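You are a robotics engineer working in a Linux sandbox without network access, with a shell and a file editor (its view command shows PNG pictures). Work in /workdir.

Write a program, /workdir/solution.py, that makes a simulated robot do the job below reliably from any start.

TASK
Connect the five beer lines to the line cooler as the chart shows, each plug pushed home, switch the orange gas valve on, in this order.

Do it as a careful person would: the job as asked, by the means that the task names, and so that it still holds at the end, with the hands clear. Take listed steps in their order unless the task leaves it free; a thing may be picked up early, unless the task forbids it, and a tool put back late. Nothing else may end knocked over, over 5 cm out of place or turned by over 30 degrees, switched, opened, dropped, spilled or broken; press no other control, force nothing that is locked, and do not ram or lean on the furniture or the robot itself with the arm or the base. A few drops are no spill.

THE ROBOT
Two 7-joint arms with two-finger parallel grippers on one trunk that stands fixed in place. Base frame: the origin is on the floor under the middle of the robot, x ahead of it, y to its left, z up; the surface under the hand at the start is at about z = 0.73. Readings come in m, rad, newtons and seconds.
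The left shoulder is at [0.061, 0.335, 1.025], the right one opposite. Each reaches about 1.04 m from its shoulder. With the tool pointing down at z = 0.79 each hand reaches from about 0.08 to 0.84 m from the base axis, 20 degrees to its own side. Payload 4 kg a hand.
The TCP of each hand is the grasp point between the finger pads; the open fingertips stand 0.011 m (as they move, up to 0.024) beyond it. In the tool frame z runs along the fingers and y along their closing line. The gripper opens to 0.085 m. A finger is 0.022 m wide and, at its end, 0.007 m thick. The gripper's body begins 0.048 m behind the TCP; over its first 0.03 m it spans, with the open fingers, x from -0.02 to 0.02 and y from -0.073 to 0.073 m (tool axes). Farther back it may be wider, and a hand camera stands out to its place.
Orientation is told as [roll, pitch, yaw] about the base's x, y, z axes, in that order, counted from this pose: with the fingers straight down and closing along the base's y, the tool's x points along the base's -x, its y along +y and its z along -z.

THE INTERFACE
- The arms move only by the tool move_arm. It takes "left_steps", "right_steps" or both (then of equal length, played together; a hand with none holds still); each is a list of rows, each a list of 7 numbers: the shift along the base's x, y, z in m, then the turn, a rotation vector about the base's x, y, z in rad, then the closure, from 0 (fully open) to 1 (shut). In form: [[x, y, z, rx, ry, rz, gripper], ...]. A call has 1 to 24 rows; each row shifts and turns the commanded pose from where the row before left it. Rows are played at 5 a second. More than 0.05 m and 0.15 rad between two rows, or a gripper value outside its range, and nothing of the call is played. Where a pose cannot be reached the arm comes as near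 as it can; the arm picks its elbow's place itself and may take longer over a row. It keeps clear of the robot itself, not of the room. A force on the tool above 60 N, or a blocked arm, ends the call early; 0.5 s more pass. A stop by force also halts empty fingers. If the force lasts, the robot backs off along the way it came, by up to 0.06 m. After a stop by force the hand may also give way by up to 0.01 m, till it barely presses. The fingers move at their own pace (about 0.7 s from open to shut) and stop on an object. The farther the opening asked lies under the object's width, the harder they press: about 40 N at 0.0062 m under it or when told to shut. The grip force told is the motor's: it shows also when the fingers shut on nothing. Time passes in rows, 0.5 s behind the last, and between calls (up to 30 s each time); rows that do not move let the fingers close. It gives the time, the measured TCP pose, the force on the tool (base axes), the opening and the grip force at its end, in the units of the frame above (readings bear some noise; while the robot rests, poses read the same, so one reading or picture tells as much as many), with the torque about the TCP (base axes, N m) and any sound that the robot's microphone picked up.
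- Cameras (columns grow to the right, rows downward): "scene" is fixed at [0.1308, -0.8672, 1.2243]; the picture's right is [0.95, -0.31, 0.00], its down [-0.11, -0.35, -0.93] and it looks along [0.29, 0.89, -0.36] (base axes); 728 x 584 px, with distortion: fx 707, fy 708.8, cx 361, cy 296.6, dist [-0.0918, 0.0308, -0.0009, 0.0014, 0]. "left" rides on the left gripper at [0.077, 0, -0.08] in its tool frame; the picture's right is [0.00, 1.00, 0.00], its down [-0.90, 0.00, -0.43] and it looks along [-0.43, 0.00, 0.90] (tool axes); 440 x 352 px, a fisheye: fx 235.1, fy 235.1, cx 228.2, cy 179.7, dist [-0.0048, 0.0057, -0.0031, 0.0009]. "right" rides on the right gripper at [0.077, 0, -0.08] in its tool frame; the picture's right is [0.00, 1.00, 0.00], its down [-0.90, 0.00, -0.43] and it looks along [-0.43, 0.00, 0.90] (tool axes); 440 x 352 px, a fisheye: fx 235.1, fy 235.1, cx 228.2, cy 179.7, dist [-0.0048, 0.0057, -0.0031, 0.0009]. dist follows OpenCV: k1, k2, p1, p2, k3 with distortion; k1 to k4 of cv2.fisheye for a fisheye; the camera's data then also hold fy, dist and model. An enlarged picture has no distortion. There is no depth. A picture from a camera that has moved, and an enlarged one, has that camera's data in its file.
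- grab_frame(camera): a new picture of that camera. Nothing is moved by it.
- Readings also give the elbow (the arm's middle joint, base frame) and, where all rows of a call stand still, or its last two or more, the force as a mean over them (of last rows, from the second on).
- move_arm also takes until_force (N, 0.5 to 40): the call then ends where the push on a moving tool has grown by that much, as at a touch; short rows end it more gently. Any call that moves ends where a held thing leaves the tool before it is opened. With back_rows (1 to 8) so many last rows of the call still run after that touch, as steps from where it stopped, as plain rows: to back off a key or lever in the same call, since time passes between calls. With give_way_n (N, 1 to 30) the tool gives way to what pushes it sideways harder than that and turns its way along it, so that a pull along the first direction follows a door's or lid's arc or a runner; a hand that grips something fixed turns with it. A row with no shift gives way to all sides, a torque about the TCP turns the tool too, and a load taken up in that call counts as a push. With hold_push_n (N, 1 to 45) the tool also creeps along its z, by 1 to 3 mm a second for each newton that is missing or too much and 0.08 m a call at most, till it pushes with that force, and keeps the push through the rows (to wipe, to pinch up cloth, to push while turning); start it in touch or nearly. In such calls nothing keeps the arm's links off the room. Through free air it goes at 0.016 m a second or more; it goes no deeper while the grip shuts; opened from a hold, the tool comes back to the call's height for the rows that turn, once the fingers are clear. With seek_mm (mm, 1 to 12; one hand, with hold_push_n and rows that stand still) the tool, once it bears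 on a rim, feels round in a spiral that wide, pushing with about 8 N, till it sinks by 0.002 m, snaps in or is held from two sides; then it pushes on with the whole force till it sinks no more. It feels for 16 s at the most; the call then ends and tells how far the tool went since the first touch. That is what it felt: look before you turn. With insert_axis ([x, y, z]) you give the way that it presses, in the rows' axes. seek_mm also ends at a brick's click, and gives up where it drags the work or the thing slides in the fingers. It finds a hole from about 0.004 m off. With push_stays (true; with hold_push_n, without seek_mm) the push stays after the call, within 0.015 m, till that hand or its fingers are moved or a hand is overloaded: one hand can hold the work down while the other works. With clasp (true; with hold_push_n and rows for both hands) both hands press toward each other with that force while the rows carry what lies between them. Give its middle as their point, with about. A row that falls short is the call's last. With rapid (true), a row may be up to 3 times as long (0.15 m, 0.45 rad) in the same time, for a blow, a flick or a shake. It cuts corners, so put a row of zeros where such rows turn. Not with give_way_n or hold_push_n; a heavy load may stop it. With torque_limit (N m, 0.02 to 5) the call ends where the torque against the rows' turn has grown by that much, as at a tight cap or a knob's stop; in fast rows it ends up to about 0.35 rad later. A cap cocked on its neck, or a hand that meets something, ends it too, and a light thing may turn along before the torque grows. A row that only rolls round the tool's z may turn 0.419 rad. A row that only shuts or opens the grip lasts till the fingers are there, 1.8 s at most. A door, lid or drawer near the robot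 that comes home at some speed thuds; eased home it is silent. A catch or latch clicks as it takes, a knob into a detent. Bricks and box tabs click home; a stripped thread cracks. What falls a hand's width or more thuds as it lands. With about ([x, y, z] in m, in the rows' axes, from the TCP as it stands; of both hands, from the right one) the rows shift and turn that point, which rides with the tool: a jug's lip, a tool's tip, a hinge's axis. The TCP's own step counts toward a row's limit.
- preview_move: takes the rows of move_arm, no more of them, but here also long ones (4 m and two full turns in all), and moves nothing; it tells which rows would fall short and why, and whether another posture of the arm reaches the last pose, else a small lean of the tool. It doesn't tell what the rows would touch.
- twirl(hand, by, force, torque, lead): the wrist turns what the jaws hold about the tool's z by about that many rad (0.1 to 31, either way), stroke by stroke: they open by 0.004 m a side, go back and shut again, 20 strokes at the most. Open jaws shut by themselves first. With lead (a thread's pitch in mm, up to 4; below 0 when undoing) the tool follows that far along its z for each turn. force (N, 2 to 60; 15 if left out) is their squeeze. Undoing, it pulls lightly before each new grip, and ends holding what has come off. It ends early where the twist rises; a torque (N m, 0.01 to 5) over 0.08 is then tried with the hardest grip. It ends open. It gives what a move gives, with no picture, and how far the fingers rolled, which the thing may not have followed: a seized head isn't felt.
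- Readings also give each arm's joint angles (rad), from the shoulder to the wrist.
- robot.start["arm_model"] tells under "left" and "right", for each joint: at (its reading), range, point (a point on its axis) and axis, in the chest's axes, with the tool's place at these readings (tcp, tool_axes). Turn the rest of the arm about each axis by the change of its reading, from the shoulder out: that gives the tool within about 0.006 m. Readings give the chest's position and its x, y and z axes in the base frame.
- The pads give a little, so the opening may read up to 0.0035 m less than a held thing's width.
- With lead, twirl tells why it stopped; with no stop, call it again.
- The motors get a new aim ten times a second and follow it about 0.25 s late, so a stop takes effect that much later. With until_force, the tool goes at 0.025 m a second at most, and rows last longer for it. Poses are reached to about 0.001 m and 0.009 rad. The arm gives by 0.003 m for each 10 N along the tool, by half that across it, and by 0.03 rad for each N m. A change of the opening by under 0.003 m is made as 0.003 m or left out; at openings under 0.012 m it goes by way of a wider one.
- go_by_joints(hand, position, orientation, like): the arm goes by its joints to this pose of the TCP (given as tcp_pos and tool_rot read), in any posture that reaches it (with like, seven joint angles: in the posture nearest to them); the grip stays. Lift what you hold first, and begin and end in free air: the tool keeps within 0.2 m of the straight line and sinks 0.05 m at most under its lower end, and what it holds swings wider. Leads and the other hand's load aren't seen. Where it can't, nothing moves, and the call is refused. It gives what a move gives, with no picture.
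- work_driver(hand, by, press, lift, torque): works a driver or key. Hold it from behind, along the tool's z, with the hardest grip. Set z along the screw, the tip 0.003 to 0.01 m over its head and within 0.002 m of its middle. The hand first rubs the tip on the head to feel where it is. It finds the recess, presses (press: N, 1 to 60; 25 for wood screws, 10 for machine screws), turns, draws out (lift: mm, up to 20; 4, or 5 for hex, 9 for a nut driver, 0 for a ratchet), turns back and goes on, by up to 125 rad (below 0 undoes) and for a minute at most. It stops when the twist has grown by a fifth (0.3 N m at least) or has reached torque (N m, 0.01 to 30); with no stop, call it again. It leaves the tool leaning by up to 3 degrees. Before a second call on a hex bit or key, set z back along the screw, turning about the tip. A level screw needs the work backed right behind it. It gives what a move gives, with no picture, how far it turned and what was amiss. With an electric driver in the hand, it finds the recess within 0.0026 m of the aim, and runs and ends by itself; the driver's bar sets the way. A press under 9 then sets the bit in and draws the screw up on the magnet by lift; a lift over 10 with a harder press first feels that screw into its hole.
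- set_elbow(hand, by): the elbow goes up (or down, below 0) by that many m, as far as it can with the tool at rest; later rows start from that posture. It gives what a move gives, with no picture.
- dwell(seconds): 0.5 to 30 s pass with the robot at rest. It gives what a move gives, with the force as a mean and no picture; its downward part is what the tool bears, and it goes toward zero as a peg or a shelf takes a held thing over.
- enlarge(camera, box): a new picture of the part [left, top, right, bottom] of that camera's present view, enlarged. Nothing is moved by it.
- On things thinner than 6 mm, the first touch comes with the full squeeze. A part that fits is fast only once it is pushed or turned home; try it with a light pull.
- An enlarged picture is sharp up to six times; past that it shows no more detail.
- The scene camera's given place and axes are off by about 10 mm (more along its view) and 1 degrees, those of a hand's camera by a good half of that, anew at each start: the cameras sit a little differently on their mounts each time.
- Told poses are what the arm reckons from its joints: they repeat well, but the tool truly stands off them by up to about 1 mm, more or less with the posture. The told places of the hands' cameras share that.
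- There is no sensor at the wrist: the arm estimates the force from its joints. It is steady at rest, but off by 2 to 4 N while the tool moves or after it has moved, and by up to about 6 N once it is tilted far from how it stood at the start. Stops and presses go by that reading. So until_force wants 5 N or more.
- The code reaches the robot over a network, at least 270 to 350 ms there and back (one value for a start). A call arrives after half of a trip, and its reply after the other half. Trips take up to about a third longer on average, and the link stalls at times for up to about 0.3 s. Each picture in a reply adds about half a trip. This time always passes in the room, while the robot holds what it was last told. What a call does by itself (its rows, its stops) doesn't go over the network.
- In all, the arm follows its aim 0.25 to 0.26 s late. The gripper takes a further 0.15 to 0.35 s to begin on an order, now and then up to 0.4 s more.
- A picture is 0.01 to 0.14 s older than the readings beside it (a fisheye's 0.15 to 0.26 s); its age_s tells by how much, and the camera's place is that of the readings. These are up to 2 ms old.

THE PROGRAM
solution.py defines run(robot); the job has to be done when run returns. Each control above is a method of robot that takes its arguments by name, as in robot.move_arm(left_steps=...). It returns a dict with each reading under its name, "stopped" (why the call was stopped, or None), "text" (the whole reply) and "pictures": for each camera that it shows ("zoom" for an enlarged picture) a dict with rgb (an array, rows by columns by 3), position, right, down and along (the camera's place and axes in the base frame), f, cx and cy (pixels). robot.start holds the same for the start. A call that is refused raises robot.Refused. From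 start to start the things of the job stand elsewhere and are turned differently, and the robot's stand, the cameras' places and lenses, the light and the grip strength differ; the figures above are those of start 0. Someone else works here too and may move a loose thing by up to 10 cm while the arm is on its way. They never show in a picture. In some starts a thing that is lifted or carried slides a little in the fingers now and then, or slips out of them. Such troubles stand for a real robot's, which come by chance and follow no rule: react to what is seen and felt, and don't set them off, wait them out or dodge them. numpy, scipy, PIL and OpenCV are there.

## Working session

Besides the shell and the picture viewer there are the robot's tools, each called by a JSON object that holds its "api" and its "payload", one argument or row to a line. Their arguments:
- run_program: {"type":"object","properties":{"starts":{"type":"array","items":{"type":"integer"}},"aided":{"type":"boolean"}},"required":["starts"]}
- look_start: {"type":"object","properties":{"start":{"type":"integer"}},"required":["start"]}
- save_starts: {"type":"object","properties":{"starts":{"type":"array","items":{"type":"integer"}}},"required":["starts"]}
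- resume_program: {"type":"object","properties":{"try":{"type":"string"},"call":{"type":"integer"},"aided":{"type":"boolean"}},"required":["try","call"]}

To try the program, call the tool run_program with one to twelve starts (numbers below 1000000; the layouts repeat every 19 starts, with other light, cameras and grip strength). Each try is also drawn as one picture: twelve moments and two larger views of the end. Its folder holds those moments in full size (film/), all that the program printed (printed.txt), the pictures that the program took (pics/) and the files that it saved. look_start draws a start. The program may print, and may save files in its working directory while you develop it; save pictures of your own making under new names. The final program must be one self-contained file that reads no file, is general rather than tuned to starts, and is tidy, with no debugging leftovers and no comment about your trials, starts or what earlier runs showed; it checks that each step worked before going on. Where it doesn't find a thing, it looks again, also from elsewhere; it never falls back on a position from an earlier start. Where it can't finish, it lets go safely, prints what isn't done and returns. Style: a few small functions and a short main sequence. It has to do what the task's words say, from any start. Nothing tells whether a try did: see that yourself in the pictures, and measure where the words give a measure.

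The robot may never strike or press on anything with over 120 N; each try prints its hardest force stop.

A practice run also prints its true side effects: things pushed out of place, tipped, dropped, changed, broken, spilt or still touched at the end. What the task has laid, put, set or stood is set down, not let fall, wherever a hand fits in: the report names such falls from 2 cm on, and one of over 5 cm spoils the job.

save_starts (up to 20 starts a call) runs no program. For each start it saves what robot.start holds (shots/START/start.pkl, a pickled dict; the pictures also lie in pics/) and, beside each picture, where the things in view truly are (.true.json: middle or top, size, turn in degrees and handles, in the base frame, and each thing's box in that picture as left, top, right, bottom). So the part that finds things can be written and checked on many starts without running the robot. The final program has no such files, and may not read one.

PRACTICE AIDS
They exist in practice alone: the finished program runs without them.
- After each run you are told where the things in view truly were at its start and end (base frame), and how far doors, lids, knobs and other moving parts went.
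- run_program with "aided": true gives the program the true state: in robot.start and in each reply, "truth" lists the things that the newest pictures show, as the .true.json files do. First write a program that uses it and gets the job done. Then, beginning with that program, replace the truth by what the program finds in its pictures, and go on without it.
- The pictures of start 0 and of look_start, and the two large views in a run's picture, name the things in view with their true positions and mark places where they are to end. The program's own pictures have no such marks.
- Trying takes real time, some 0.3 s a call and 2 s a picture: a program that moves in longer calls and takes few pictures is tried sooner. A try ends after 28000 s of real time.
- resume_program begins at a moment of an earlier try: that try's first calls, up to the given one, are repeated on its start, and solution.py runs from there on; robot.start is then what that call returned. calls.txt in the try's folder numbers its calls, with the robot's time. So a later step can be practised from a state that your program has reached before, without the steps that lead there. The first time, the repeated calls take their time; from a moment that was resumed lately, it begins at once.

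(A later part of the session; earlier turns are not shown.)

```bash
cd /workdir/src; cat d_moves.py
```

```text
# ---------------------------------------------------------------- holding a plug

Grasp = namedtuple("Grasp", "cost pose")


class Landing(namedtuple("Landing", "cost shift side gap retreat", defaults=(0, 0, 0, WIDE_GAP, 0))):
    """A way to a grasp: down at the side, across just over the plug, down beside it, and along it by the shift.

    The retreat then draws the plug out from under the lines that lie across it.
    """

    def poses(self, grasp):
        down = shifted(grasp, self.shift)
        return shifted(hover(down, 0.0175), self.side), hover(down, 0.0175), down


def hover(pose, height=0.075):
    return shifted(pose, -height * pose.axes[:, 2])


def in_hand(pose, held):
    """Where a plug that is given in tool axes is when the hand has that pose."""
    return Plug(pose.at + pose.axes @ held.at, pose.axes @ held.axis)


def as_held(pose, plug):
    """The plug in tool axes, once the fingers have closed on it in that pose."""
    return Plug((plug.at - pose.at) @ pose.axes * (1, 0, 1), unit(plug.axis @ pose.axes * (1, 0, 1)))


def tipped(held, by):
    """The held plug, turned about its tip so that it calls for that much more lean of the hand."""
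    axis = unit(held.axis + (0, 0, by))
    return Plug(held.at + PLUG_TIP * (held.axis - axis), axis)


def holding(held, plug, roll):
    """The hand's pose that brings the held plug to the place of that level one."""
    axes = attitude(yaw_of(plug.axis), roll, np.arcsin(held.axis[2]), flipped=held.axis[0] > 0)
    return Pose(plug.at - axes @ held.at, axes)


def home_pose(cell, socket, held):
    """The pose, rolled as little as the arm allows, that has the held plug home in the socket; or None."""
    inward = socket.row.inward
    for roll in sorted(np.linspace(-0.6, 0.6, 13), key=abs):
        home = holding(held, socket.plug(), roll)
        if cell.left.reaches(shifted(home, -(STAGE + 0.004) * inward), shifted(home, 0.03 * inward)):
            if cell.room([home], 2 * PLUG_RADIUS) > 0.001:
                return home
    return None


def grasp_pose(cell, plug, flipped, roll, lean):
    """The pose that takes the plug as deep as the counter allows; None if the pads would not get round it."""
    axes = attitude(yaw_of(plug.axis), roll, lean + np.arcsin(plug.axis[2]), flipped)
    middle = plug.at + (GRIP_AT + 0.02 * max(lean - 0.35, 0)) * plug.axis
    corner = np.abs(axes[2, :2]) @ (0.011, NARROW_GAP / 2 + 0.007)
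    bite = min(0.005, (middle[2] - cell.counter - 0.0005 - corner) / -axes[2, 2])
    return Pose(middle - (FINGERTIP - bite) * axes[:, 2], axes) if bite + 0.0055 * abs(axes[2, 0]) > -0.0005 else None


def feasible(cell, pose):
    way = [pose, hover(pose, 0.035), hover(pose)]
    return cell.left.turns_to(pose) and cell.left.reaches(*way) and cell.room(way, WIDE_GAP) > 0.003


def plan_grasp(cell, socket, plug):
    """The best way to take the plug such that it can go into the socket, even if it tips a little; or None."""
    options = [(abs(roll) + abs(lean - 0.35) + 0.3 * flipped, flipped, roll, lean) for flipped, roll, lean
               in itertools.product((False, True), (0, 0.09, -0.09), (0.28, 0.35, 0.39, 0.46, 0.57, 0.68))]
    for cost, *stance in sorted(options):
        pose = grasp_pose(cell, plug, *stance)
        if pose and feasible(cell, pose):
            if all(home_pose(cell, socket, tipped(as_held(pose, plug), by)) for by in (0, -0.04)):
                return Grasp(cost, pose)
    return None


def plan_hold(cell, place):
    """The best way to take hold of a plug or a line just to pull it, or None."""
    options = [(abs(skew) + abs(roll) + 0.5 * abs(lean), skew, flipped, roll, lean) for skew, flipped, roll, lean
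               in itertools.product((0, 0.25, -0.25, 0.5, -0.5), (False, True), np.linspace(-0.45, 0.45, 11), (0, 0.2, -0.2))]
    for cost, skew, *stance in sorted(options):
        pose = grasp_pose(cell, Plug(place.at, heading(yaw_of(place.axis) + skew)), *stance)
        if pose and feasible(cell, pose):
            return Grasp(cost, pose)
    return None


def obstruction(cell, views, colour, plug, pose, neighbours):
    """Places round the plug (along it, aside), and how surely something lies there or hangs over them.

    Over is meant the way that the fingers come.
    """
    along, aside = (part.ravel() for part in np.meshgrid(np.arange(-0.06, 0.05, 0.002), np.arange(-0.054, 0.055, 0.002)))
    floor = plug.at + np.c_[along, aside] @ level_axes(yaw_of(plug.axis)).T[:2]
    heights = np.arange(0.002, 0.056, 0.003)
    points = floor + (cell.counter + heights - plug.at[2])[:, None, None] * pose.axes[:, 2] / pose.axes[2, 2]
    taken = np.max([crowding(views, name, points) * ((name != colour) | (np.abs(aside) > 0.011)) for name in COLOURS], 0)
    boxes = [Box(other.at + 0.005 * other.axis, level_axes(yaw_of(other.axis)), np.array([0.026, 0.006, 0.02]))
             for other in neighbours if np.linalg.norm((other.at - plug.at)[:2]) > 0.012]
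    lying = np.maximum(taken[heights < 0.016].max(0), clearance(floor, boxes) < 0)
    return along, aside, lying, taken[heights > 0.018].max(0)


def landings(cell, views, colour, plug, pose, neighbours):
    """Ways to bring the fingers down beside the plug, best first."""
    along, aside, lying, hanging = obstruction(cell, views, colour, plug, pose, neighbours)
    ahead, left, _ = level_axes(yaw_of(plug.axis)).T
    gaps = (WIDE_GAP, NARROW_GAP) if abs(pose.axes[2, 1]) < 0.05 else (NARROW_GAP,)
    crossings = along[(np.maximum(lying, hanging) > 0.5) & (np.abs(aside) < 0.0135)]
    found = []
    for shift, side in itertools.product((0, -0.012, -0.024, -0.036, 0.012, 0.024, 0.036), (0, 0.03, -0.03)):
        retreat = np.max(PLUG_TIP + 0.012 - crossings[crossings > shift], initial=0)
        way = Landing(0, shift * ahead, side * left, WIDE_GAP, -min(retreat, 0.06) * ahead)
        if (shift or side) and not all(feasible(cell, other) for other in way.poses(pose)):
            continue
        beside = np.abs(along - GRIP_AT - shift) < 0.0125
        for gap in gaps:
            cost = (2 * lying[beside & (np.abs(np.abs(aside) - gap / 2 - 0.0035) < 0.004)].mean()
                    + 3 * hanging[beside & (np.abs(aside - side) < gap / 2 + 0.008)].mean()
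                    + 3 * abs(shift) + 4 * abs(side) + 0.03 * np.sign(shift) ** 2 + 0.02 * (shift > 0)
                    + 0.02 * (gap == NARROW_GAP))
            found.append(way._replace(cost=cost, gap=gap))
    return sorted(found, key=lambda way: way.cost)


def seize(cell, pose, landing):
    """Goes that way to the pose and closes. True if it got there and the fingers closed on something."""
    hand, (entry, over, down) = cell.left, landing.poses(pose)
    hand.opening = landing.gap
    cell.travel(hand, hover(entry, 0.04))
    if not hand.move(entry, over, down, guard=7, step=0.004) and np.linalg.norm(hand.pose.at - down.at) > 0.005:
        return False
    if np.any(landing.shift):
        hand.move(at_height(pose, max(pose.at[2], hand.pose.at[2]) + 0.0005), guard=10)
    if np.linalg.norm(hand.pose.at - pose.at) > 0.0055:
        return False
    hand.grip(0)
    return hand.gap > 0.001


def holds_plug(hand):
    return 0.012 < hand.gap < 0.0172


def measure_held(pose, view, colour, held):
    """The held plug as the view shows it, or as it was if that is unclear; None if it is gone or has slid too far."""
    plug = in_hand(pose, held)
    axes = np.column_stack([plug.axis, pose.axes[:, 1], np.cross(plug.axis, pose.axes[:, 1])])
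    fits = [fit_plug([view], colour, Plug(plug.at + slip * plug.axis, plug.axis), axes,
                     (0.003, 0.001, 0.0014, 0, 0.05, 0), 0.005) for slip in (0, 0.008, -0.008)]
    seen, misfit = min(fits, key=lambda fit: fit[1] + 2 * np.linalg.norm(fit[0].at - plug.at))
    print('SLID', np.round(1000 * (seen.at - plug.at) @ axes, 1), _err(seen, colour), 'misfit', [round(float(f[1]), 3) for f in fits])  # DEV
    if misfit > 0.3 or (misfit < 0.2 and (np.abs((seen.at - plug.at) @ axes) > (0.004, 0.003, 0.003)).any()):
        return None
    return Plug((seen.at - pose.at) @ pose.axes, seen.axis @ pose.axes) if misfit < 0.15 else held


def let_go(cell):
    """Opens as wide as there is room for and draws the fingers back."""
    hand = cell.left
    hand.grip(0.04 if cell.room([hand.pose], 0.04) > 0.002 else WIDE_GAP)
    hand.move(hover(hand.aim, 0.05), settle=True)


# ---------------------------------------------------------------- moving a plug to a better place

def on_counter(cell, back, side):
    """The place that far in front of the cooler's ports and to their left."""
    return cell.cooler.middle - back * cell.cooler.inward + side * cell.cooler.left - SOCKET_HEIGHT * UP


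def before_sockets(cell, point):
    """How far the point is in front of the sockets."""
    return (cell.cooler.middle - point) @ cell.cooler.inward


def look_down(cell, place, turn=0):
    """Brings the left hand's camera high over the place; turn picks one of several ways to stand."""
    unwind(cell)
    poses = [cell.left.eased(overhead(place, attitude(cell.cooler.yaw + yaw, lean=-0.15), height))
             for height in (0.3, 0.38) for yaw in np.roll((1.3, 2.4, 0.3), turn)]
    cell.travel(cell.left, next((pose for pose in poses if cell.room([pose]) > 0.015), ready(cell.left)))


def failures(cell, place, within=0.025):
    """How often the hand has come away empty from there."""
    return sum(np.linalg.norm((miss - place.at)[:2]) < within for miss in cell.misses)


def dragged(plug, hold, way):
    """Where the plug goes when it, or its line, is held at that point and shifted that way."""
    tether, lead = (plug.at - hold) * (1, 1, 0), (plug.at - hold - way) * (1, 1, 0)
    if np.linalg.norm(tether) < 0.05:
        return Plug(plug.at + way, plug.axis)
    return Plug(plug.at - max(np.linalg.norm(lead) - np.linalg.norm(tether), 0) * unit(lead), unit(lead))


def choose_pull(cell, socket, view, plug, line, pose):
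    """The shift of a hand in that pose that brings the plug to a clear place where it can be taken; or None."""
    colours, others, options = view.others(None), view.others(socket.colour), []
    hold = at_height(shifted(pose, FINGERTIP * pose.axes[:, 2]), plug.at[2]).at
    anchors = [other.hole for other in cell.filled if other.colour == socket.colour]
    for reach, bearing in itertools.product((0.06, 0.09, 0.13, 0.18), np.linspace(-np.pi, np.pi, 16, endpoint=False)):
        way = reach * heading(yaw_of(plug.axis) + bearing)
        end = dragged(plug, hold, way)
        patch = grid(end.at, *level_axes(yaw_of(end.axis)).T[:2], 0.06, 0.05, 0.002)
        foreign = np.min([np.linalg.norm((patch - place.at)[..., :2], axis=-1) for place in [plug, *line]], 0) > 0.01
        lane = grid(hold + way / 2, *level_axes(yaw_of(way)).T[:2], reach + 0.02, 0.03, 0.002)
        clutter = ((view.warp(colours, patch) * foreign).mean() + 0.5 * view.warp(others, lane).mean()
                   + 0.2 * (1 - view.warp(np.ones_like(colours), patch).mean()))
        stretch = sum(np.linalg.norm(hold + way - at) + np.linalg.norm(hold - plug.at) - 0.38 for at in anchors)
        back = before_sockets(cell, end.at)
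        if 0.04 < back < 0.22 and np.linalg.norm(end.at - plug.at) > 0.045:
            options.append((0.4 * reach + 0.02 * np.cos(bearing) + 0.4 * clutter + max(0.1 - back, 0) + max(stretch, 0)
                            + 0.03 * failures(cell, end), way))
    best, most = None, 0
    for _, way in sorted(options, key=lambda option: option[0]):
        if feasible(cell, shifted(pose, way)) and cell.room(between(pose, shifted(pose, way), 0.02)) > 0.001:
            takeable = sum(bool(plan_grasp(cell, socket, dragged(plug, hold, k * way))) for k in (0.6, 1))
            if takeable == 2:
                return way
            if takeable + 1 > most:
                best, most = way, takeable + 1
    return best


def pull(cell, colour, plug, way):
    """Shifts what the hand holds, the plug or its line, that way and just clear of the counter."""
    hand, start = cell.left, cell.left.pose
    print('PULL', plug.at, np.round(angles_of(start.axes), 2), way)  # DEV
    hand.move(shifted(start, 0.004 * UP), shifted(start, way + 0.004 * UP), guard=10)
    cell.last_seen[colour] = dragged(plug, start.at, hand.pose.at - start.at).at


def lay_down(cell, socket, held):
    """Sets the plug that the hand holds, however poorly, down in a clear place, and lets go."""
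    hand, colour = cell.left, socket.colour
    if hand.gap > 0.001:
        out = max(0.09 - before_sockets(cell, in_hand(hand.aim, held).at), 0) * (hand.aim.at[2] > cell.counter + 0.045)
        hand.move(shifted(hand.aim, -out * cell.cooler.inward), guard=12)
        view, seen = hand.look(), in_hand(hand.pose, held)
        plug = Plug(np.r_[seen.at[:2], cell.counter + PLUG_RADIUS], heading(yaw_of(seen.axis)))
        way = choose_pull(cell, socket, view, plug, trace_line(cell, view, colour, seen), hand.pose)
        if way is not None:
            pull(cell, colour, plug, way)
        hand.move(at_height(hand.aim, cell.counter + 0.028), guard=7)
    cell.last_seen[colour] = hand.pose.at - FINGERTIP * UP
    let_go(cell)


def holds_along(cell, view, colour, places, neighbours):
    """Those of the places, on a plug and then along its line, that can be held, with their poses; best first."""
    options = []
    for number, place in enumerate(places):
        to_edge = COUNTER_DEPTH - before_sockets(cell, place.at)
        if to_edge > -0.005 and (hold := plan_hold(cell, place)):
            across = hold.pose.axes[:, 0]
            place = Plug(place.at, heading(yaw_of(across * np.sign(across @ place.axis))))
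            landing = landings(cell, [view], colour, place, hold.pose, neighbours if number else [])[0]
            cost = hold.cost + landing.cost + 0.04 * number + 0.4 * failures(cell, place, 0.012)
            options.append((cost + 20 * max(0.015 - to_edge, 0), place, hold.pose))
    return [option[1:] for option in sorted(options, key=lambda option: option[0])]


def take_hold(cell, view, colour, place, pose, neighbours):
    """Hovers over a place on a plug or a line, looks again and closes on it. True if the fingers hold something."""
    cell.travel(cell.left, hover(pose))
    views = [view, cell.left.look(place.at, 0.15)]
    centred = centre_on_line(views[1], colour, place)
    pose = shifted(pose, centred.at - place.at)
    print('HOLD', place.at, np.round(1000 * (centred.at - place.at)))  # DEV
    cell.misses.append(place.at)
    return feasible(cell, pose) and seize(cell, pose, landings(cell, views, colour, centred, pose, neighbours)[0])


def pull_clear(cell, socket, view, plug, line, neighbours):
    """Pulls a plug that can't be taken where it lies to a better place, by its body or else by its line."""
    for place, pose in holds_along(cell, view, socket.colour, [plug, *line[1::2]], neighbours):
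        if (way := choose_pull(cell, socket, view, plug, line, pose)) is not None:
            if take_hold(cell, view, socket.colour, place, pose, neighbours):
< truncated lines 286-307 >
... Plug(plug.at, -plug.axis))]
    pull_clear(cell, socket, view, *ends[len(ends[0][1]) < 4 < len(ends[1][1])], neighbours)


def fetch_end(cell, socket, turn):
    """Follows a line from its connected plug to where it goes out of sight, and brings that end into the open."""
    for anchor in [other for other in cell.filled if other.colour == socket.colour]:
        look_down(cell, anchor.hole - 0.14 * anchor.row.inward - SOCKET_HEIGHT * UP, turn)
        view = cell.left.look()
        line = [Plug(place.at, -place.axis) for place in trace_line(cell, view, socket.colour, anchor.plug(), 64)[::-1]]
        print('NOTE fetch', len(line), line and line[0].at)  # DEV
        if len(line) > 12 and before_sockets(cell, line[0].at) < COUNTER_DEPTH - 0.025:
            pull_clear(cell, socket, view, Plug(line[0].at + 0.005 * UP, line[0].axis), line[3:-8][:25], [])
        elif len(line) > 12:
            for place, pose in holds_along(cell, view, socket.colour, line[:10], [])[:1]:
                if take_hold(cell, view, socket.colour, place, pose, []):
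                    hoist(cell, socket, anchor)
                let_go(cell)


# ---------------------------------------------------------------- taking a plug from the counter

def difficulty(cell, socket, view, plug, neighbours):
    """What it would cost to take that plug."""
    grasp = plan_grasp(cell, socket, plug)
    cost = grasp.cost + landings(cell, [view], socket.colour, plug, grasp.pose, neighbours)[0].cost if grasp else 2
    return cost + 0.2 * failures(cell, plug, 0.012)


def choose_plug(cell, socket, view, plugs, neighbours):
    """Of a line's two plugs, one that is easy to take and whose way to the socket doesn't cross the other's line."""
    passed = np.mean([(plug.at - socket.hole) @ socket.row.left for plug in plugs]) > 0
    return min(plugs, key=lambda plug: difficulty(cell, socket, view, plug, neighbours)
               + (5 if passed else -5) * before_sockets(cell, plug.at))


def find_plug(cell, socket, turn):
    """Looks down on the counter, first where the line was last seen, for a loose plug for the socket.

    Gives it, the view and all loose plugs in that; or None.
    """
    places = [on_counter(cell, back, side) for back, side in
              ((0.13, -0.25), (0.13, -0.05), (0.13, 0.15), (0.13, -0.43), (0.13, 0.3), (0.04, -0.15), (0.04, 0.1))]
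    if socket.colour in cell.last_seen:
        places.sort(key=lambda place: np.linalg.norm(place - cell.last_seen[socket.colour]))
        places.insert(0, np.r_[cell.last_seen[socket.colour][:2], cell.counter])
    for place in places:
        look_down(cell, place, turn)
        for target in (place, None):
            view = cell.left.look(target, 0.36)
            plugs = sight_plugs(cell, view)
            if plugs[socket.colour]:
                neighbours = sum(plugs.values(), [])
                return choose_plug(cell, socket, view, plugs[socket.colour], neighbours), view, neighbours
    return None


def close_in(cell, socket, plug, view):
    """Hovers over the plug and measures it from two views. Gives it, its grasp and those views, or None."""
    hand, colour = cell.left, socket.colour
    for _ in range(3):
        grasp = plan_grasp(cell, socket, plug)
        if not grasp or not cell.travel(hand, hover(grasp.pose)):
            return None
        views = [view, hand.look(plug.at, 0.15)]
        if located := locate_plug(cell, views, colour, plug):
            grasp = plan_grasp(cell, socket, located)
            return grasp and (located, grasp, views)
        seen = spot_plugs(cell, views[1], colour)
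        if not seen:
            return None
        plug, view = min(seen, key=lambda other: np.linalg.norm(other.at - plug.at)), views[1]
    return None


def pick_up(cell, socket, plug, pose, landing):
    """Takes the plug in that pose. Gives it in the tool's axes; a poor hold only moves it to a better place."""
    hand = cell.left
    if not seize(cell, pose, landing):
        return let_go(cell)
    held = as_held(hand.pose, plug)
    if not (holds_plug(hand) and measure_held(hand.pose, hand.look(plug.at, 0.09), socket.colour, held)):
        return lay_down(cell, socket, held)
    drawn = shifted(hand.aim, landing.retreat + 0.003 * UP)
    if np.any(landing.retreat) and feasible(cell, drawn):
        hand.move(shifted(hand.aim, 0.003 * UP), drawn, guard=10)
    return held


def take_plug(cell, socket, attempt):
    """Takes a loose plug for the socket. Gives it in the tool's axes, or None if the hand is empty again."""
    cell.left.opening = WIDE_GAP
    found = find_plug(cell, socket, attempt // 2)
    if not found:
        return fetch_end(cell, socket, attempt)
    plug, overview, neighbours = found
    tries, held = failures(cell, plug), None
    closer = tries % 3 < 2 and close_in(cell, socket, plug, overview)
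    ways = landings(cell, closer[2], socket.colour, closer[0], closer[1].pose, neighbours) if closer else []
    print('WAYS', [(round(float(w.cost), 2), round(float(w.shift @ plug.axis), 3), round(float(np.cross(plug.axis, w.side)[2]), 3), w.gap, round(float(np.linalg.norm(w.retreat)), 3)) for w in ways[:4]])  # DEV
    if ways and (ways[0].cost < 0.35 or tries % 3):
        held = pick_up(cell, socket, closer[0], closer[1].pose, ways[tries // 2 % len(ways)])
    elif ways or tries or not plan_grasp(cell, socket, plug):
        free_plug(cell, socket, plug, neighbours, tries)
    if not held:
        cell.misses.append(plug.at)
    return held


# ---------------------------------------------------------------- connecting a plug

def carry(cell, socket, held, home):
    """Brings the held plug, low and along the front of the units, before the socket. True on arrival.

    It turns the plug while towing it, which keeps the line from swinging over the counter's edge.
    If a line catches on the way, it goes back.
    """
    hand, inward, left = cell.left, socket.row.inward, socket.row.left
    height = cell.counter + CARRY_HEIGHT
    start = in_hand(hand.pose, held)
    lifted = shifted(hand.aim, (height - start.at[2]) * UP)
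    to_lane, aside = (socket.hole - start.at) @ inward - LANE, (socket.hole - start.at) @ left
    clear = shifted(lifted, min(to_lane, 0) * inward)
    towed = start.at + to_lane * inward + aside * (aside * (start.axis @ left) > 0) * left
    turned = holding(held, Plug(np.r_[towed[:2], height], inward), 0)
    before = shifted(home, (PLUG_FRONT - LANE) * inward + (height - socket.hole[2]) * UP)
    if hand.move(lifted, clear, turned, before, shifted(home, -STAGE * inward), guard=12, settle=True):
        return True
    if holds_plug(hand) and hand.reply["stopped"]:
        hand.move(clear, guard=15)
    return False


def see_hole(view, socket):
    """Where the view shows the socket's hole; its surveyed place if it is hidden."""
    spots = dark_spots(view, 2 * HOLE_RADIUS * view.focal[0] / np.linalg.norm(socket.hole - view.origin))
    seen = [point for point in view.on_plane(spots, socket.hole, socket.row.inward)
            if np.linalg.norm(point - socket.hole) < 0.003]
    return seen[0] if seen else socket.hole


def take_aim(cell, socket, held):
    """The pose that has the plug home, by a picture of the hole and of the plug in the hand; or None."""
    view = cell.left.look(socket.plug(STAGE - 0.008).at, 0.09)
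    held = measure_held(cell.left.pose, view, socket.colour, held)
    for by in (0, 0.03, -0.03, 0.06) if held else ():
        if home := home_pose(cell, socket, tipped(held, by)):
            print('HOLE', np.round(1000 * (see_hole(view, socket) - socket.hole), 1), by)  # DEV
            return shifted(home, see_hole(view, socket) - socket.hole)
    return None


def enter(hand, home, inward):
    """Puts the plug's tip into the hole, feeling for it if need be. True if it is in."""
    hand.move(shifted(home, -0.019 * inward), guard=7)
    if holds_plug(hand):
        hand.move(shifted(home, -0.009 * inward), guard=7, step=0.002)
    if holds_plug(hand) and (home.at - hand.pose.at) @ inward > 0.012:
        print('RIM', np.round(1000 * (hand.pose.at - home.at), 1))  # DEV
        hand.play([hand.aim] * 2, hold_push_n=9, seek_mm=5, insert_axis=inward.tolist())
    return holds_plug(hand) and (home.at - hand.pose.at) @ inward < 0.012


def push_home(hand, inward, rest):
    """Pushes harder step by step, giving way sideways, until the plug snaps in; then eases off. True if it did."""
    for _ in range(9):
        force = hand.force - rest
        if "snap" in hand.reply["text"] or not holds_plug(hand) or force @ inward < -42:
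            break
        if not hand.play([shifted(hand.aim, 0.004 * inward + 0.0005 * (force - (force @ inward) * inward))]):
            break
    snapped = "snap" in hand.reply["text"]
    if snapped:
        hand.play([shifted(hand.aim, 0.003 * inward)])
    print('PUSHED', hand.force - rest, force, snapped)  # DEV
    hand.play([hand.pose] * 2)
    return snapped


def plug_in(cell, socket, held):
    """Carries the held plug to the socket, pushes it in and lets go. True if it snapped home."""
    hand, inward = cell.left, socket.row.inward
    home = home_pose(cell, socket, held)
    if home and carry(cell, socket, held, home) and (home := take_aim(cell, socket, held)):
        rest = hand.force
        if enter(hand, home, inward) or not holds_plug(hand):
            snapped = push_home(hand, inward, rest)
            let_go(cell)
            cell.filled.add(socket)
            if not snapped:
                cell.last_seen[socket.colour] = home.at
            return snapped
    lay_down(cell, socket, held)
    return False


def shortfall(socket, plug):
    """How far the plug is short of home."""
    return (socket.plug().at - plug.at) @ socket.row.inward if plug else np.inf


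def seated_plug(views, socket):
    """The plug that the views show in the socket, or None. It takes two to tell one that isn't home."""
    axes, drooping = level_axes(socket.row.yaw), heading(socket.row.yaw, 0.19)
    plug, misfit = fit_plug(views[-1:], socket.colour, socket.plug(), axes, (0.004, 0.001, 0.0002, 0, 0.01, 0.01), 0.005)
    print('HOME', socket.colour, np.round(1000 * (plug.at - socket.plug().at), 1), [round(float(misfit), 3)])  # DEV
    if misfit < 0.17 and abs(shortfall(socket, plug)) < HOME_WITHIN:
        return plug
    if len(views) < 2:
        return None
    guesses = socket.plug(0.003), Plug(socket.hole - (PLUG_FRONT + 0.011) * drooping, drooping)
    plug, misfit = min((fit_plug(views[-2:], socket.colour, guess, axes, (0.004, 0.001, 0.0003, 0, turn, turn), 0.005)
                        for guess, turn in zip(guesses, (0.02, 0.06))), key=lambda fit: fit[1])
    print('HOME', socket.colour, np.round(1000 * (plug.at - socket.plug().at), 1), [round(float(misfit), 3), 2])  # DEV
    return plug if misfit < 0.17 and plug.at[2] > socket.hole[2] - 0.012 else None


def sight_socket(cell, socket):
    """The plug in the socket, from as many sides as it takes to see it; or None."""
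    views = []
    unwind(cell)
    for yaw, lean in ((0, 0.15), (0.7, 0.15), (-0.6, 0.3), (0, 0.6)):
        pose = cell.left.eased(facing(socket.plug().at, attitude(socket.row.yaw + yaw, lean=lean), 0.21))
        if cell.room([pose], cell.left.opening) > 0.005 and cell.travel(cell.left, pose):
            views.append(cell.left.look(socket.plug().at, 0.1))
            if plug := seated_plug(views, socket):
                return plug
    return None


def push_again(cell, socket, plug):
    """Takes hold of a plug that sits in its socket and pushes it on, or puts it in anew. True if it snapped home."""
    hand, snapped = cell.left, False
    cell.filled.discard(socket)
    home = home_pose(cell, socket, as_held(grasp_pose(cell, plug, False, 0, 0.39), plug))
    if home:
        pose = grasp_pose(cell, plug, False, angles_of(home.axes)[1], 0.39)
        if seize(cell, pose, Landing()) and holds_plug(hand):
            if shortfall(socket, plug) > 0.006 and hand.move(shifted(pose, -0.025 * plug.axis), guard=10):
                return plug_in(cell, socket, as_held(pose, plug))
            snapped = push_home(hand, socket.row.inward, hand.force)
        let_go(cell)
    cell.filled.add(socket)
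    return snapped


def connect(cell, socket):
    """Gets a plug of the socket's colour home in it, whatever it holds at first."""
    cell.misses.clear()
    for attempt in range(16):
        plug = sight_socket(cell, socket) if socket in cell.filled else None
        if not plug:
            cell.filled.discard(socket)
            held = take_plug(cell, socket, attempt)
            if held and plug_in(cell, socket, held):
                return
        elif shortfall(socket, plug) < HOME_WITHIN or push_again(cell, socket, plug):
            return
    raise CannotFinish(f"the {socket.colour} line could not be connected")


def in_order(cell, sockets):
    """A line's two sockets, the port first unless its plugs lie close before the cooler.

    A line's spring draws the second plug toward the first, which would then trap it under the ports.
    """
    at = cell.last_seen.get(sockets[0].colour, cell.rail.middle)
    close = before_sockets(cell, at) < 0.09 and (at - cell.cooler.holes[4]) @ cell.cooler.left > 0
    return sockets[::-1] if close else sockets


def urgency(cell, colour):
    """Lines go first whose plugs connected lines would cover: before the rail, then right under the ports.

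    Among equals it is the one nearest to the counter's edge, which another line could sweep off.
    """
    at = cell.last_seen.get(colour, on_counter(cell, 0, 1))
    back, side = before_sockets(cell, at), (at - cell.cooler.middle) @ cell.cooler.left
    return side < -0.12, back < 0.09 and -0.12 < side < 0.13, back


def connect_lines(cell, lines):
    for side in (0.15, -0.25):
        look_down(cell, on_counter(cell, 0.14, side))
        sight_plugs(cell, cell.left.look())
    for colour, sockets in lines.items():
        if colour not in cell.last_seen:
            find_plug(cell, sockets[0], 1)
    waiting = list(lines)
    while waiting:
        colour = max(waiting, key=lambda name: urgency(cell, name))
        waiting.remove(colour)
        for socket in in_order(cell, lines[colour]):
            print('=== SOCKET', socket.colour, socket.hole)  # DEV
            connect(cell, socket)


def check_lines(cell, lines):
    """Looks at every socket, and mends what is amiss, until all ten plugs are seen to be home."""
    sockets = sorted(itertools.chain(*lines.values()), key=lambda socket: -socket.hole[1])
    for _ in range(3):
        amiss = [socket for socket in sockets if shortfall(socket, sight_socket(cell, socket)) > HOME_WITHIN]
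        if not amiss:
            return
        for socket in amiss:
            print('=== AMISS', socket.colour, socket.hole)  # DEV
            connect(cell, socket)
    raise CannotFinish("not every plug stays home")
```

```bash
cd /workdir/src; cat m_main.py; cat e_valve.py; cat dev.py
```

```text
def run(robot):
    cell = Cell(robot)
    try:
        survey(cell)
        lines = read_chart(cell)
        connect_lines(cell, lines)
        check_lines(cell, lines)
        switch_on(cell)
        print('SUCCESS')
    except CannotFinish as e:
        print('FAILED', e)
    unwind(cell)
    cell.travel(cell.left, ready(cell.left))
    park(cell)


# ---------------------------------------------------------------- the gas valve

Valve = namedtuple("Valve", "pivot yaw")
HANDLE_STENCIL = ((-32, 32, (0, 3, 6), 1.0), (-32, 32, (14, 18), -0.6), (40, 46, (0, 3, 6), -0.4),
                  (-46, -40, (0, 3, 6), -0.4))


def warmth(view):
    """For each pixel, from 0 to 1, how surely it is orange or brass, also where glare has bleached it."""
    red, green, blue = np.moveaxis(view.rgb, -1, 0)
    warm = np.minimum(red - blue, 5 * (green - blue))
    return np.clip((warm - 0.12 * red - 12) / 20, 0, 1) * (red > 0.85 * green)


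def spot_handle(cell, view):
    """The middle and the yaw (either way along it) of the top of the orange handle, or None."""
    def misses(values):
        inside = (HANDLE_LENGTH / 2, HANDLE_WIDTH / 2) - np.abs((places - values[:2]) @ level_axes(values[2])[:2, :2])
        return np.clip(0.5 + inside.min(1) / 0.004, 0, 1) - seen

    plan, points = view.plan(warmth(view), cell.counter + HANDLE_TOP)
    plan = cv2.morphologyEx(plan, cv2.MORPH_CLOSE, cv2.getStructuringElement(cv2.MORPH_ELLIPSE, (13, 13)))
    for at, yaw, _ in matches(plan, 0, points, HANDLE_STENCIL, 0.75):
        if clearance(at, cell.units) > 0.03:
            near = np.linalg.norm(points - at, axis=-1) < 0.045
            places, seen = points[near][:, :2], cv2.GaussianBlur(plan, (0, 0), 1.0)[near]
            x, y, yaw = optimize.least_squares(misses, [at[0], at[1], yaw], x_scale=(1, 1, 30)).x
            return np.array([x, y, at[2]]), yaw
    return None


def sight_handle(cell, near):
    """The handle as seen from straight above, or else from a little aside, out of the glare; or None."""
    for back, side in ((0, 0), (0, 0.07), (0.07, 0), (0, -0.07)):
        over = near - back * cell.rail.inward + side * cell.rail.left
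        cell.travel(cell.right, overhead(over, attitude(cell.rail.yaw - 0.8, lean=-0.15), 0.25))
        if handle := spot_handle(cell, cell.right.look(near, 0.2)):
            return handle
    return None


def find_valve(cell):
    """Looks for the handle beside the rail; its pivot is at the end that has the brass post under it."""
    hand, row = cell.right, cell.rail
    for back, side in ((0.1, -0.22), (0.15, -0.35), (0.15, -0.05), (0.05, -0.3), (0.15, 0.15)):
        place = row.middle - back * row.inward + side * row.left
        cell.travel(hand, facing(place, attitude(row.yaw, lean=0.15), 0.3))
        view = hand.look(place, 0.4)
        handle = spot_handle(cell, view)
        handle = handle and sight_handle(cell, handle[0])
        if handle:
            ends = [Valve(handle[0] - (HANDLE_LENGTH / 2 - HANDLE_HEEL) * heading(yaw), yaw)
                    for yaw in (handle[1], handle[1] + np.pi)]
            posts = [view.warp(warmth(view), grid(end.pivot - 0.042 * UP, row.left, UP, 0.014, 0.02, 0.001)).mean()
                     for end in ends]
            print('POSTS', posts)  # DEV
            if abs(posts[0] - posts[1]) > 0.1:
                return ends[np.argmax(posts)]
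    raise CannotFinish("the gas valve was not found")


def on_handle(cell, yaw):
    """The pose that holds the handle when it points that way."""
    return Pose(cell.valve.pivot + 0.042 * heading(yaw) + (FINGERTIP - 0.013) * UP, attitude(yaw + np.pi))


def swing_handle(cell, aim, goal):
    """Swings the held handle from that yaw to the goal, making up for what the arm gives; then eases off."""
    hand = cell.right
    for _ in range(4):
        lag = (goal - yaw_of(hand.pose.at - cell.valve.pivot) + np.pi) % (2 * np.pi) - np.pi
        print('LAG', lag, hand.reply['right_ft_torque'])  # DEV
        yaws = np.linspace(aim, aim + lag, int(abs(lag) / 0.08) + 2)[1:]
        if lag < 0.01 or not hand.play([on_handle(cell, yaw) for yaw in yaws]):
            break
        aim += lag
    hand.play([hand.pose] * 2)


def switch_on(cell):
    """Turns the handle a quarter turn to the left, toward ON, until it is seen to stand there."""
    hand, on = cell.right, cell.valve.yaw + np.pi / 2
    unwind(cell)
    cell.travel(cell.left, ready(cell.left))
    for _ in range(5):
        handle = sight_handle(cell, cell.valve.pivot + 0.015 * heading(on - np.pi / 4))
        if not handle:
            raise CannotFinish("the gas valve's handle can't be seen")
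        to_go = (on - handle[1] + np.pi / 4) % np.pi - np.pi / 4
        print('LEFT', to_go)  # DEV
        if to_go < 0.06:
            return
        hand.opening = 0.036
        cell.travel(hand, hover(on_handle(cell, on - to_go), 0.04))
        if hand.move(on_handle(cell, on - to_go), guard=7):
            hand.grip(0)
            if abs(hand.gap - HANDLE_WIDTH) < 0.005:
                swing_handle(cell, on - to_go, on + 0.02)
        hand.grip(0.036)
        hand.move(hover(hand.aim, 0.05), settle=True)
    raise CannotFinish("the gas valve is not on")


# ---- development tracing
import pickle as _pk, sys as _sys, re as _re
np.set_printoptions(precision=4, suppress=True, linewidth=200)
_N = [0]
_T = {'truth': {}}
_look, _play, _rearrange = Hand.look, Hand.play, Hand.rearrange
def _who():
    f = _sys._getframe(2)
    while f.f_code.co_name in ('move', 'travel', 'grip', 'play', '<lambda>', 'g'): f = f.f_back
    return f.f_code.co_name
_cinit = Cell.__init__
def _cinit2(self, robot): _cinit(self, robot); _T['cell'] = self
Cell.__init__ = _cinit2
def _state():
    c = _T['cell']
    if c.rail is None or c.cooler is None: return None
    return dict(rows=[(r.middle, r.yaw, r.pitch) for r in (c.cooler, c.rail)], fixtures=[tuple(b) for b in c.fixtures], filled=[(s.row is c.rail, s.number, s.colour) for s in c.filled], shoulders=[h.shoulder for h in c.hands], mounts=[h.mount for h in c.hands], valve=c.valve and tuple(c.valve), last_seen=dict(c.last_seen))
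def _look2(self, *a, **k):
    v = _look(self, *a, **k); _N[0] += 1
    name = f'v{_N[0]:03d}_{_who()}'; v.name = name
    _pk.dump(dict(picture=v.picture, tool=v.tool_axes, mount=self.mount, hand=self.name, pose=tuple(self.pose), gap=self.gap, truth=_T.get('last'), cell=_state()), open(name + '.pkl', 'wb'))
    print('  PIC', name, 'call', _T.get('n'))
    return v
def _swivel(self):
    p = self.pose; a = unit(p.at - WRIST * p.axes[:, 2] - self.shoulder); up = unit(UP - a * a[2]); v = np.array(self.reply[self.name + '_elbow']) - self.shoulder
    return round(float(np.arctan2(v @ np.cross(up, a) * np.sign(self.shoulder[1]), v @ up)), 2)
def _say(self, who, n, goal):
    l = self.reply
    extra = '|'.join(x for x in l['text'].split('\n') if not x.startswith(('time', 'left_', 'right_', 'chest', 'left joints', 'right joints', 'stopped', 'stops so far')))
    print(f"   m{_T.get('n')} {l['time']} {who} {self.name[0]} n{n}", self.pose.at, np.round(angles_of(self.pose.axes), 2), 'e', np.round(1000 * (self.pose.at - goal.at), 1), 'F', self.force, self.gap, 'sw', _swivel(self), np.round(l[self.name + '_joint angles'], 1) if who in ('rearrange', 'find_plug', 'carry', 'close_in') else '', (l['stopped'] or '')[:90], extra[:260])
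def _play2(self, poses, **k):
    r = _play(self, poses, **k); _say(self, _who(), len(poses), poses[-1]); return r
def _rearrange2(self, pose):
    _rearrange(self, pose); _say(self, 'rearrange', 0, pose)
Hand.look, Hand.play, Hand.rearrange = _look2, _play2, _rearrange2
class _R:
    def __init__(s, r): s._r = r; _T['n'] = 0
    def __getattr__(s, k):
        v = getattr(s._r, k)
        if k in ('start', 'Refused'): return v
        def call(**kw):
            try: rep = v(**kw)
            except s._r.Refused as e: print('REFUSED', k, e); raise
            _T['n'] += 1
            if rep.get('truth') and rep.get('pictures'): _T['last'] = rep['truth']
            return rep
        return call
def _trace(name, show=lambda r, *a: r):
    f = globals()[name]
    def g(*a, **k):
        r = f(*a, **k); print(' ', name, '->', show(r, *a)); return r
    globals()[name] = g
def _err(plug, colour):
    t = [x for x in _T.get('last') or [] if x['name'] == colour + ' plug']
    if not t: return ''
    x = min(t, key=lambda x: np.linalg.norm(plug.at + .005 * plug.axis - x['centre']))
    return f"err {np.round(1000 * (plug.at + .005 * plug.axis - x['centre']), 1)} tilt {x.get('tilt')}"
def _pl(p): return f"{p.at} yaw {np.degrees(yaw_of(p.axis)):.0f} rise {np.degrees(np.arcsin(p.axis[2])):.1f}"
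_trace('find_plug', lambda r, cell, s, *a: r and _pl(r[0]) + ' ' + _err(r[0], s.colour))
_trace('close_in', lambda r, cell, s, *a: r and _pl(r[0]) + ' ' + _err(r[0], s.colour) + f' grasp {np.round(angles_of(r[1].pose.axes), 2)}')
_trace('seize', lambda r, *a: r)
_trace('measure_held', lambda r, pose, view, colour, held, *a: r and f"{r.at} lean {np.arcsin(r.axis[2]):.3f} d {np.round(1000 * (r.at - held.at), 1)} {np.arcsin(r.axis[2]) - np.arcsin(held.axis[2]):.3f} " + _err(in_hand(pose, r), colour))
_trace('find_valve', lambda r, *a: (r, [(t['pivot'], t['now']) for t in _T.get('last') or [] if 'valve' in t['name']]))
_trace('spot_handle')
_run = run
import builtins as _b
_LOG = []
def print(*a):
    _LOG.append(' '.join(str(x) for x in a))
def run(robot):
    if 'arm_model' in robot.start: _pk.dump(dict(arm_model=robot.start['arm_model'], pictures={h: dict(f=p['f'], cx=p['cx'], cy=p['cy'], shape=p['rgb'].shape) for h, p in robot.start['pictures'].items()}), open('start_info.pkl', 'wb'))
    try: _run(_R(robot))
    finally:
        open('log.txt', 'w').write('\n'.join(_LOG) + '\n')
        _b.print('\n'.join([l[:150] for l in _LOG if l.startswith(('FAILED', 'SUCCESS', 'REFUSED', '=== AMISS', 'Not done'))]))
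        _b.print('takes', sum(l.startswith('  find_plug') for l in _LOG), 'rims', sum(l.startswith('RIM') for l in _LOG), 'heard', [h for l in _LOG for h in _re.findall(r'heard: ([a-z, ]+)', l) if h.strip() != 'snap'])
```

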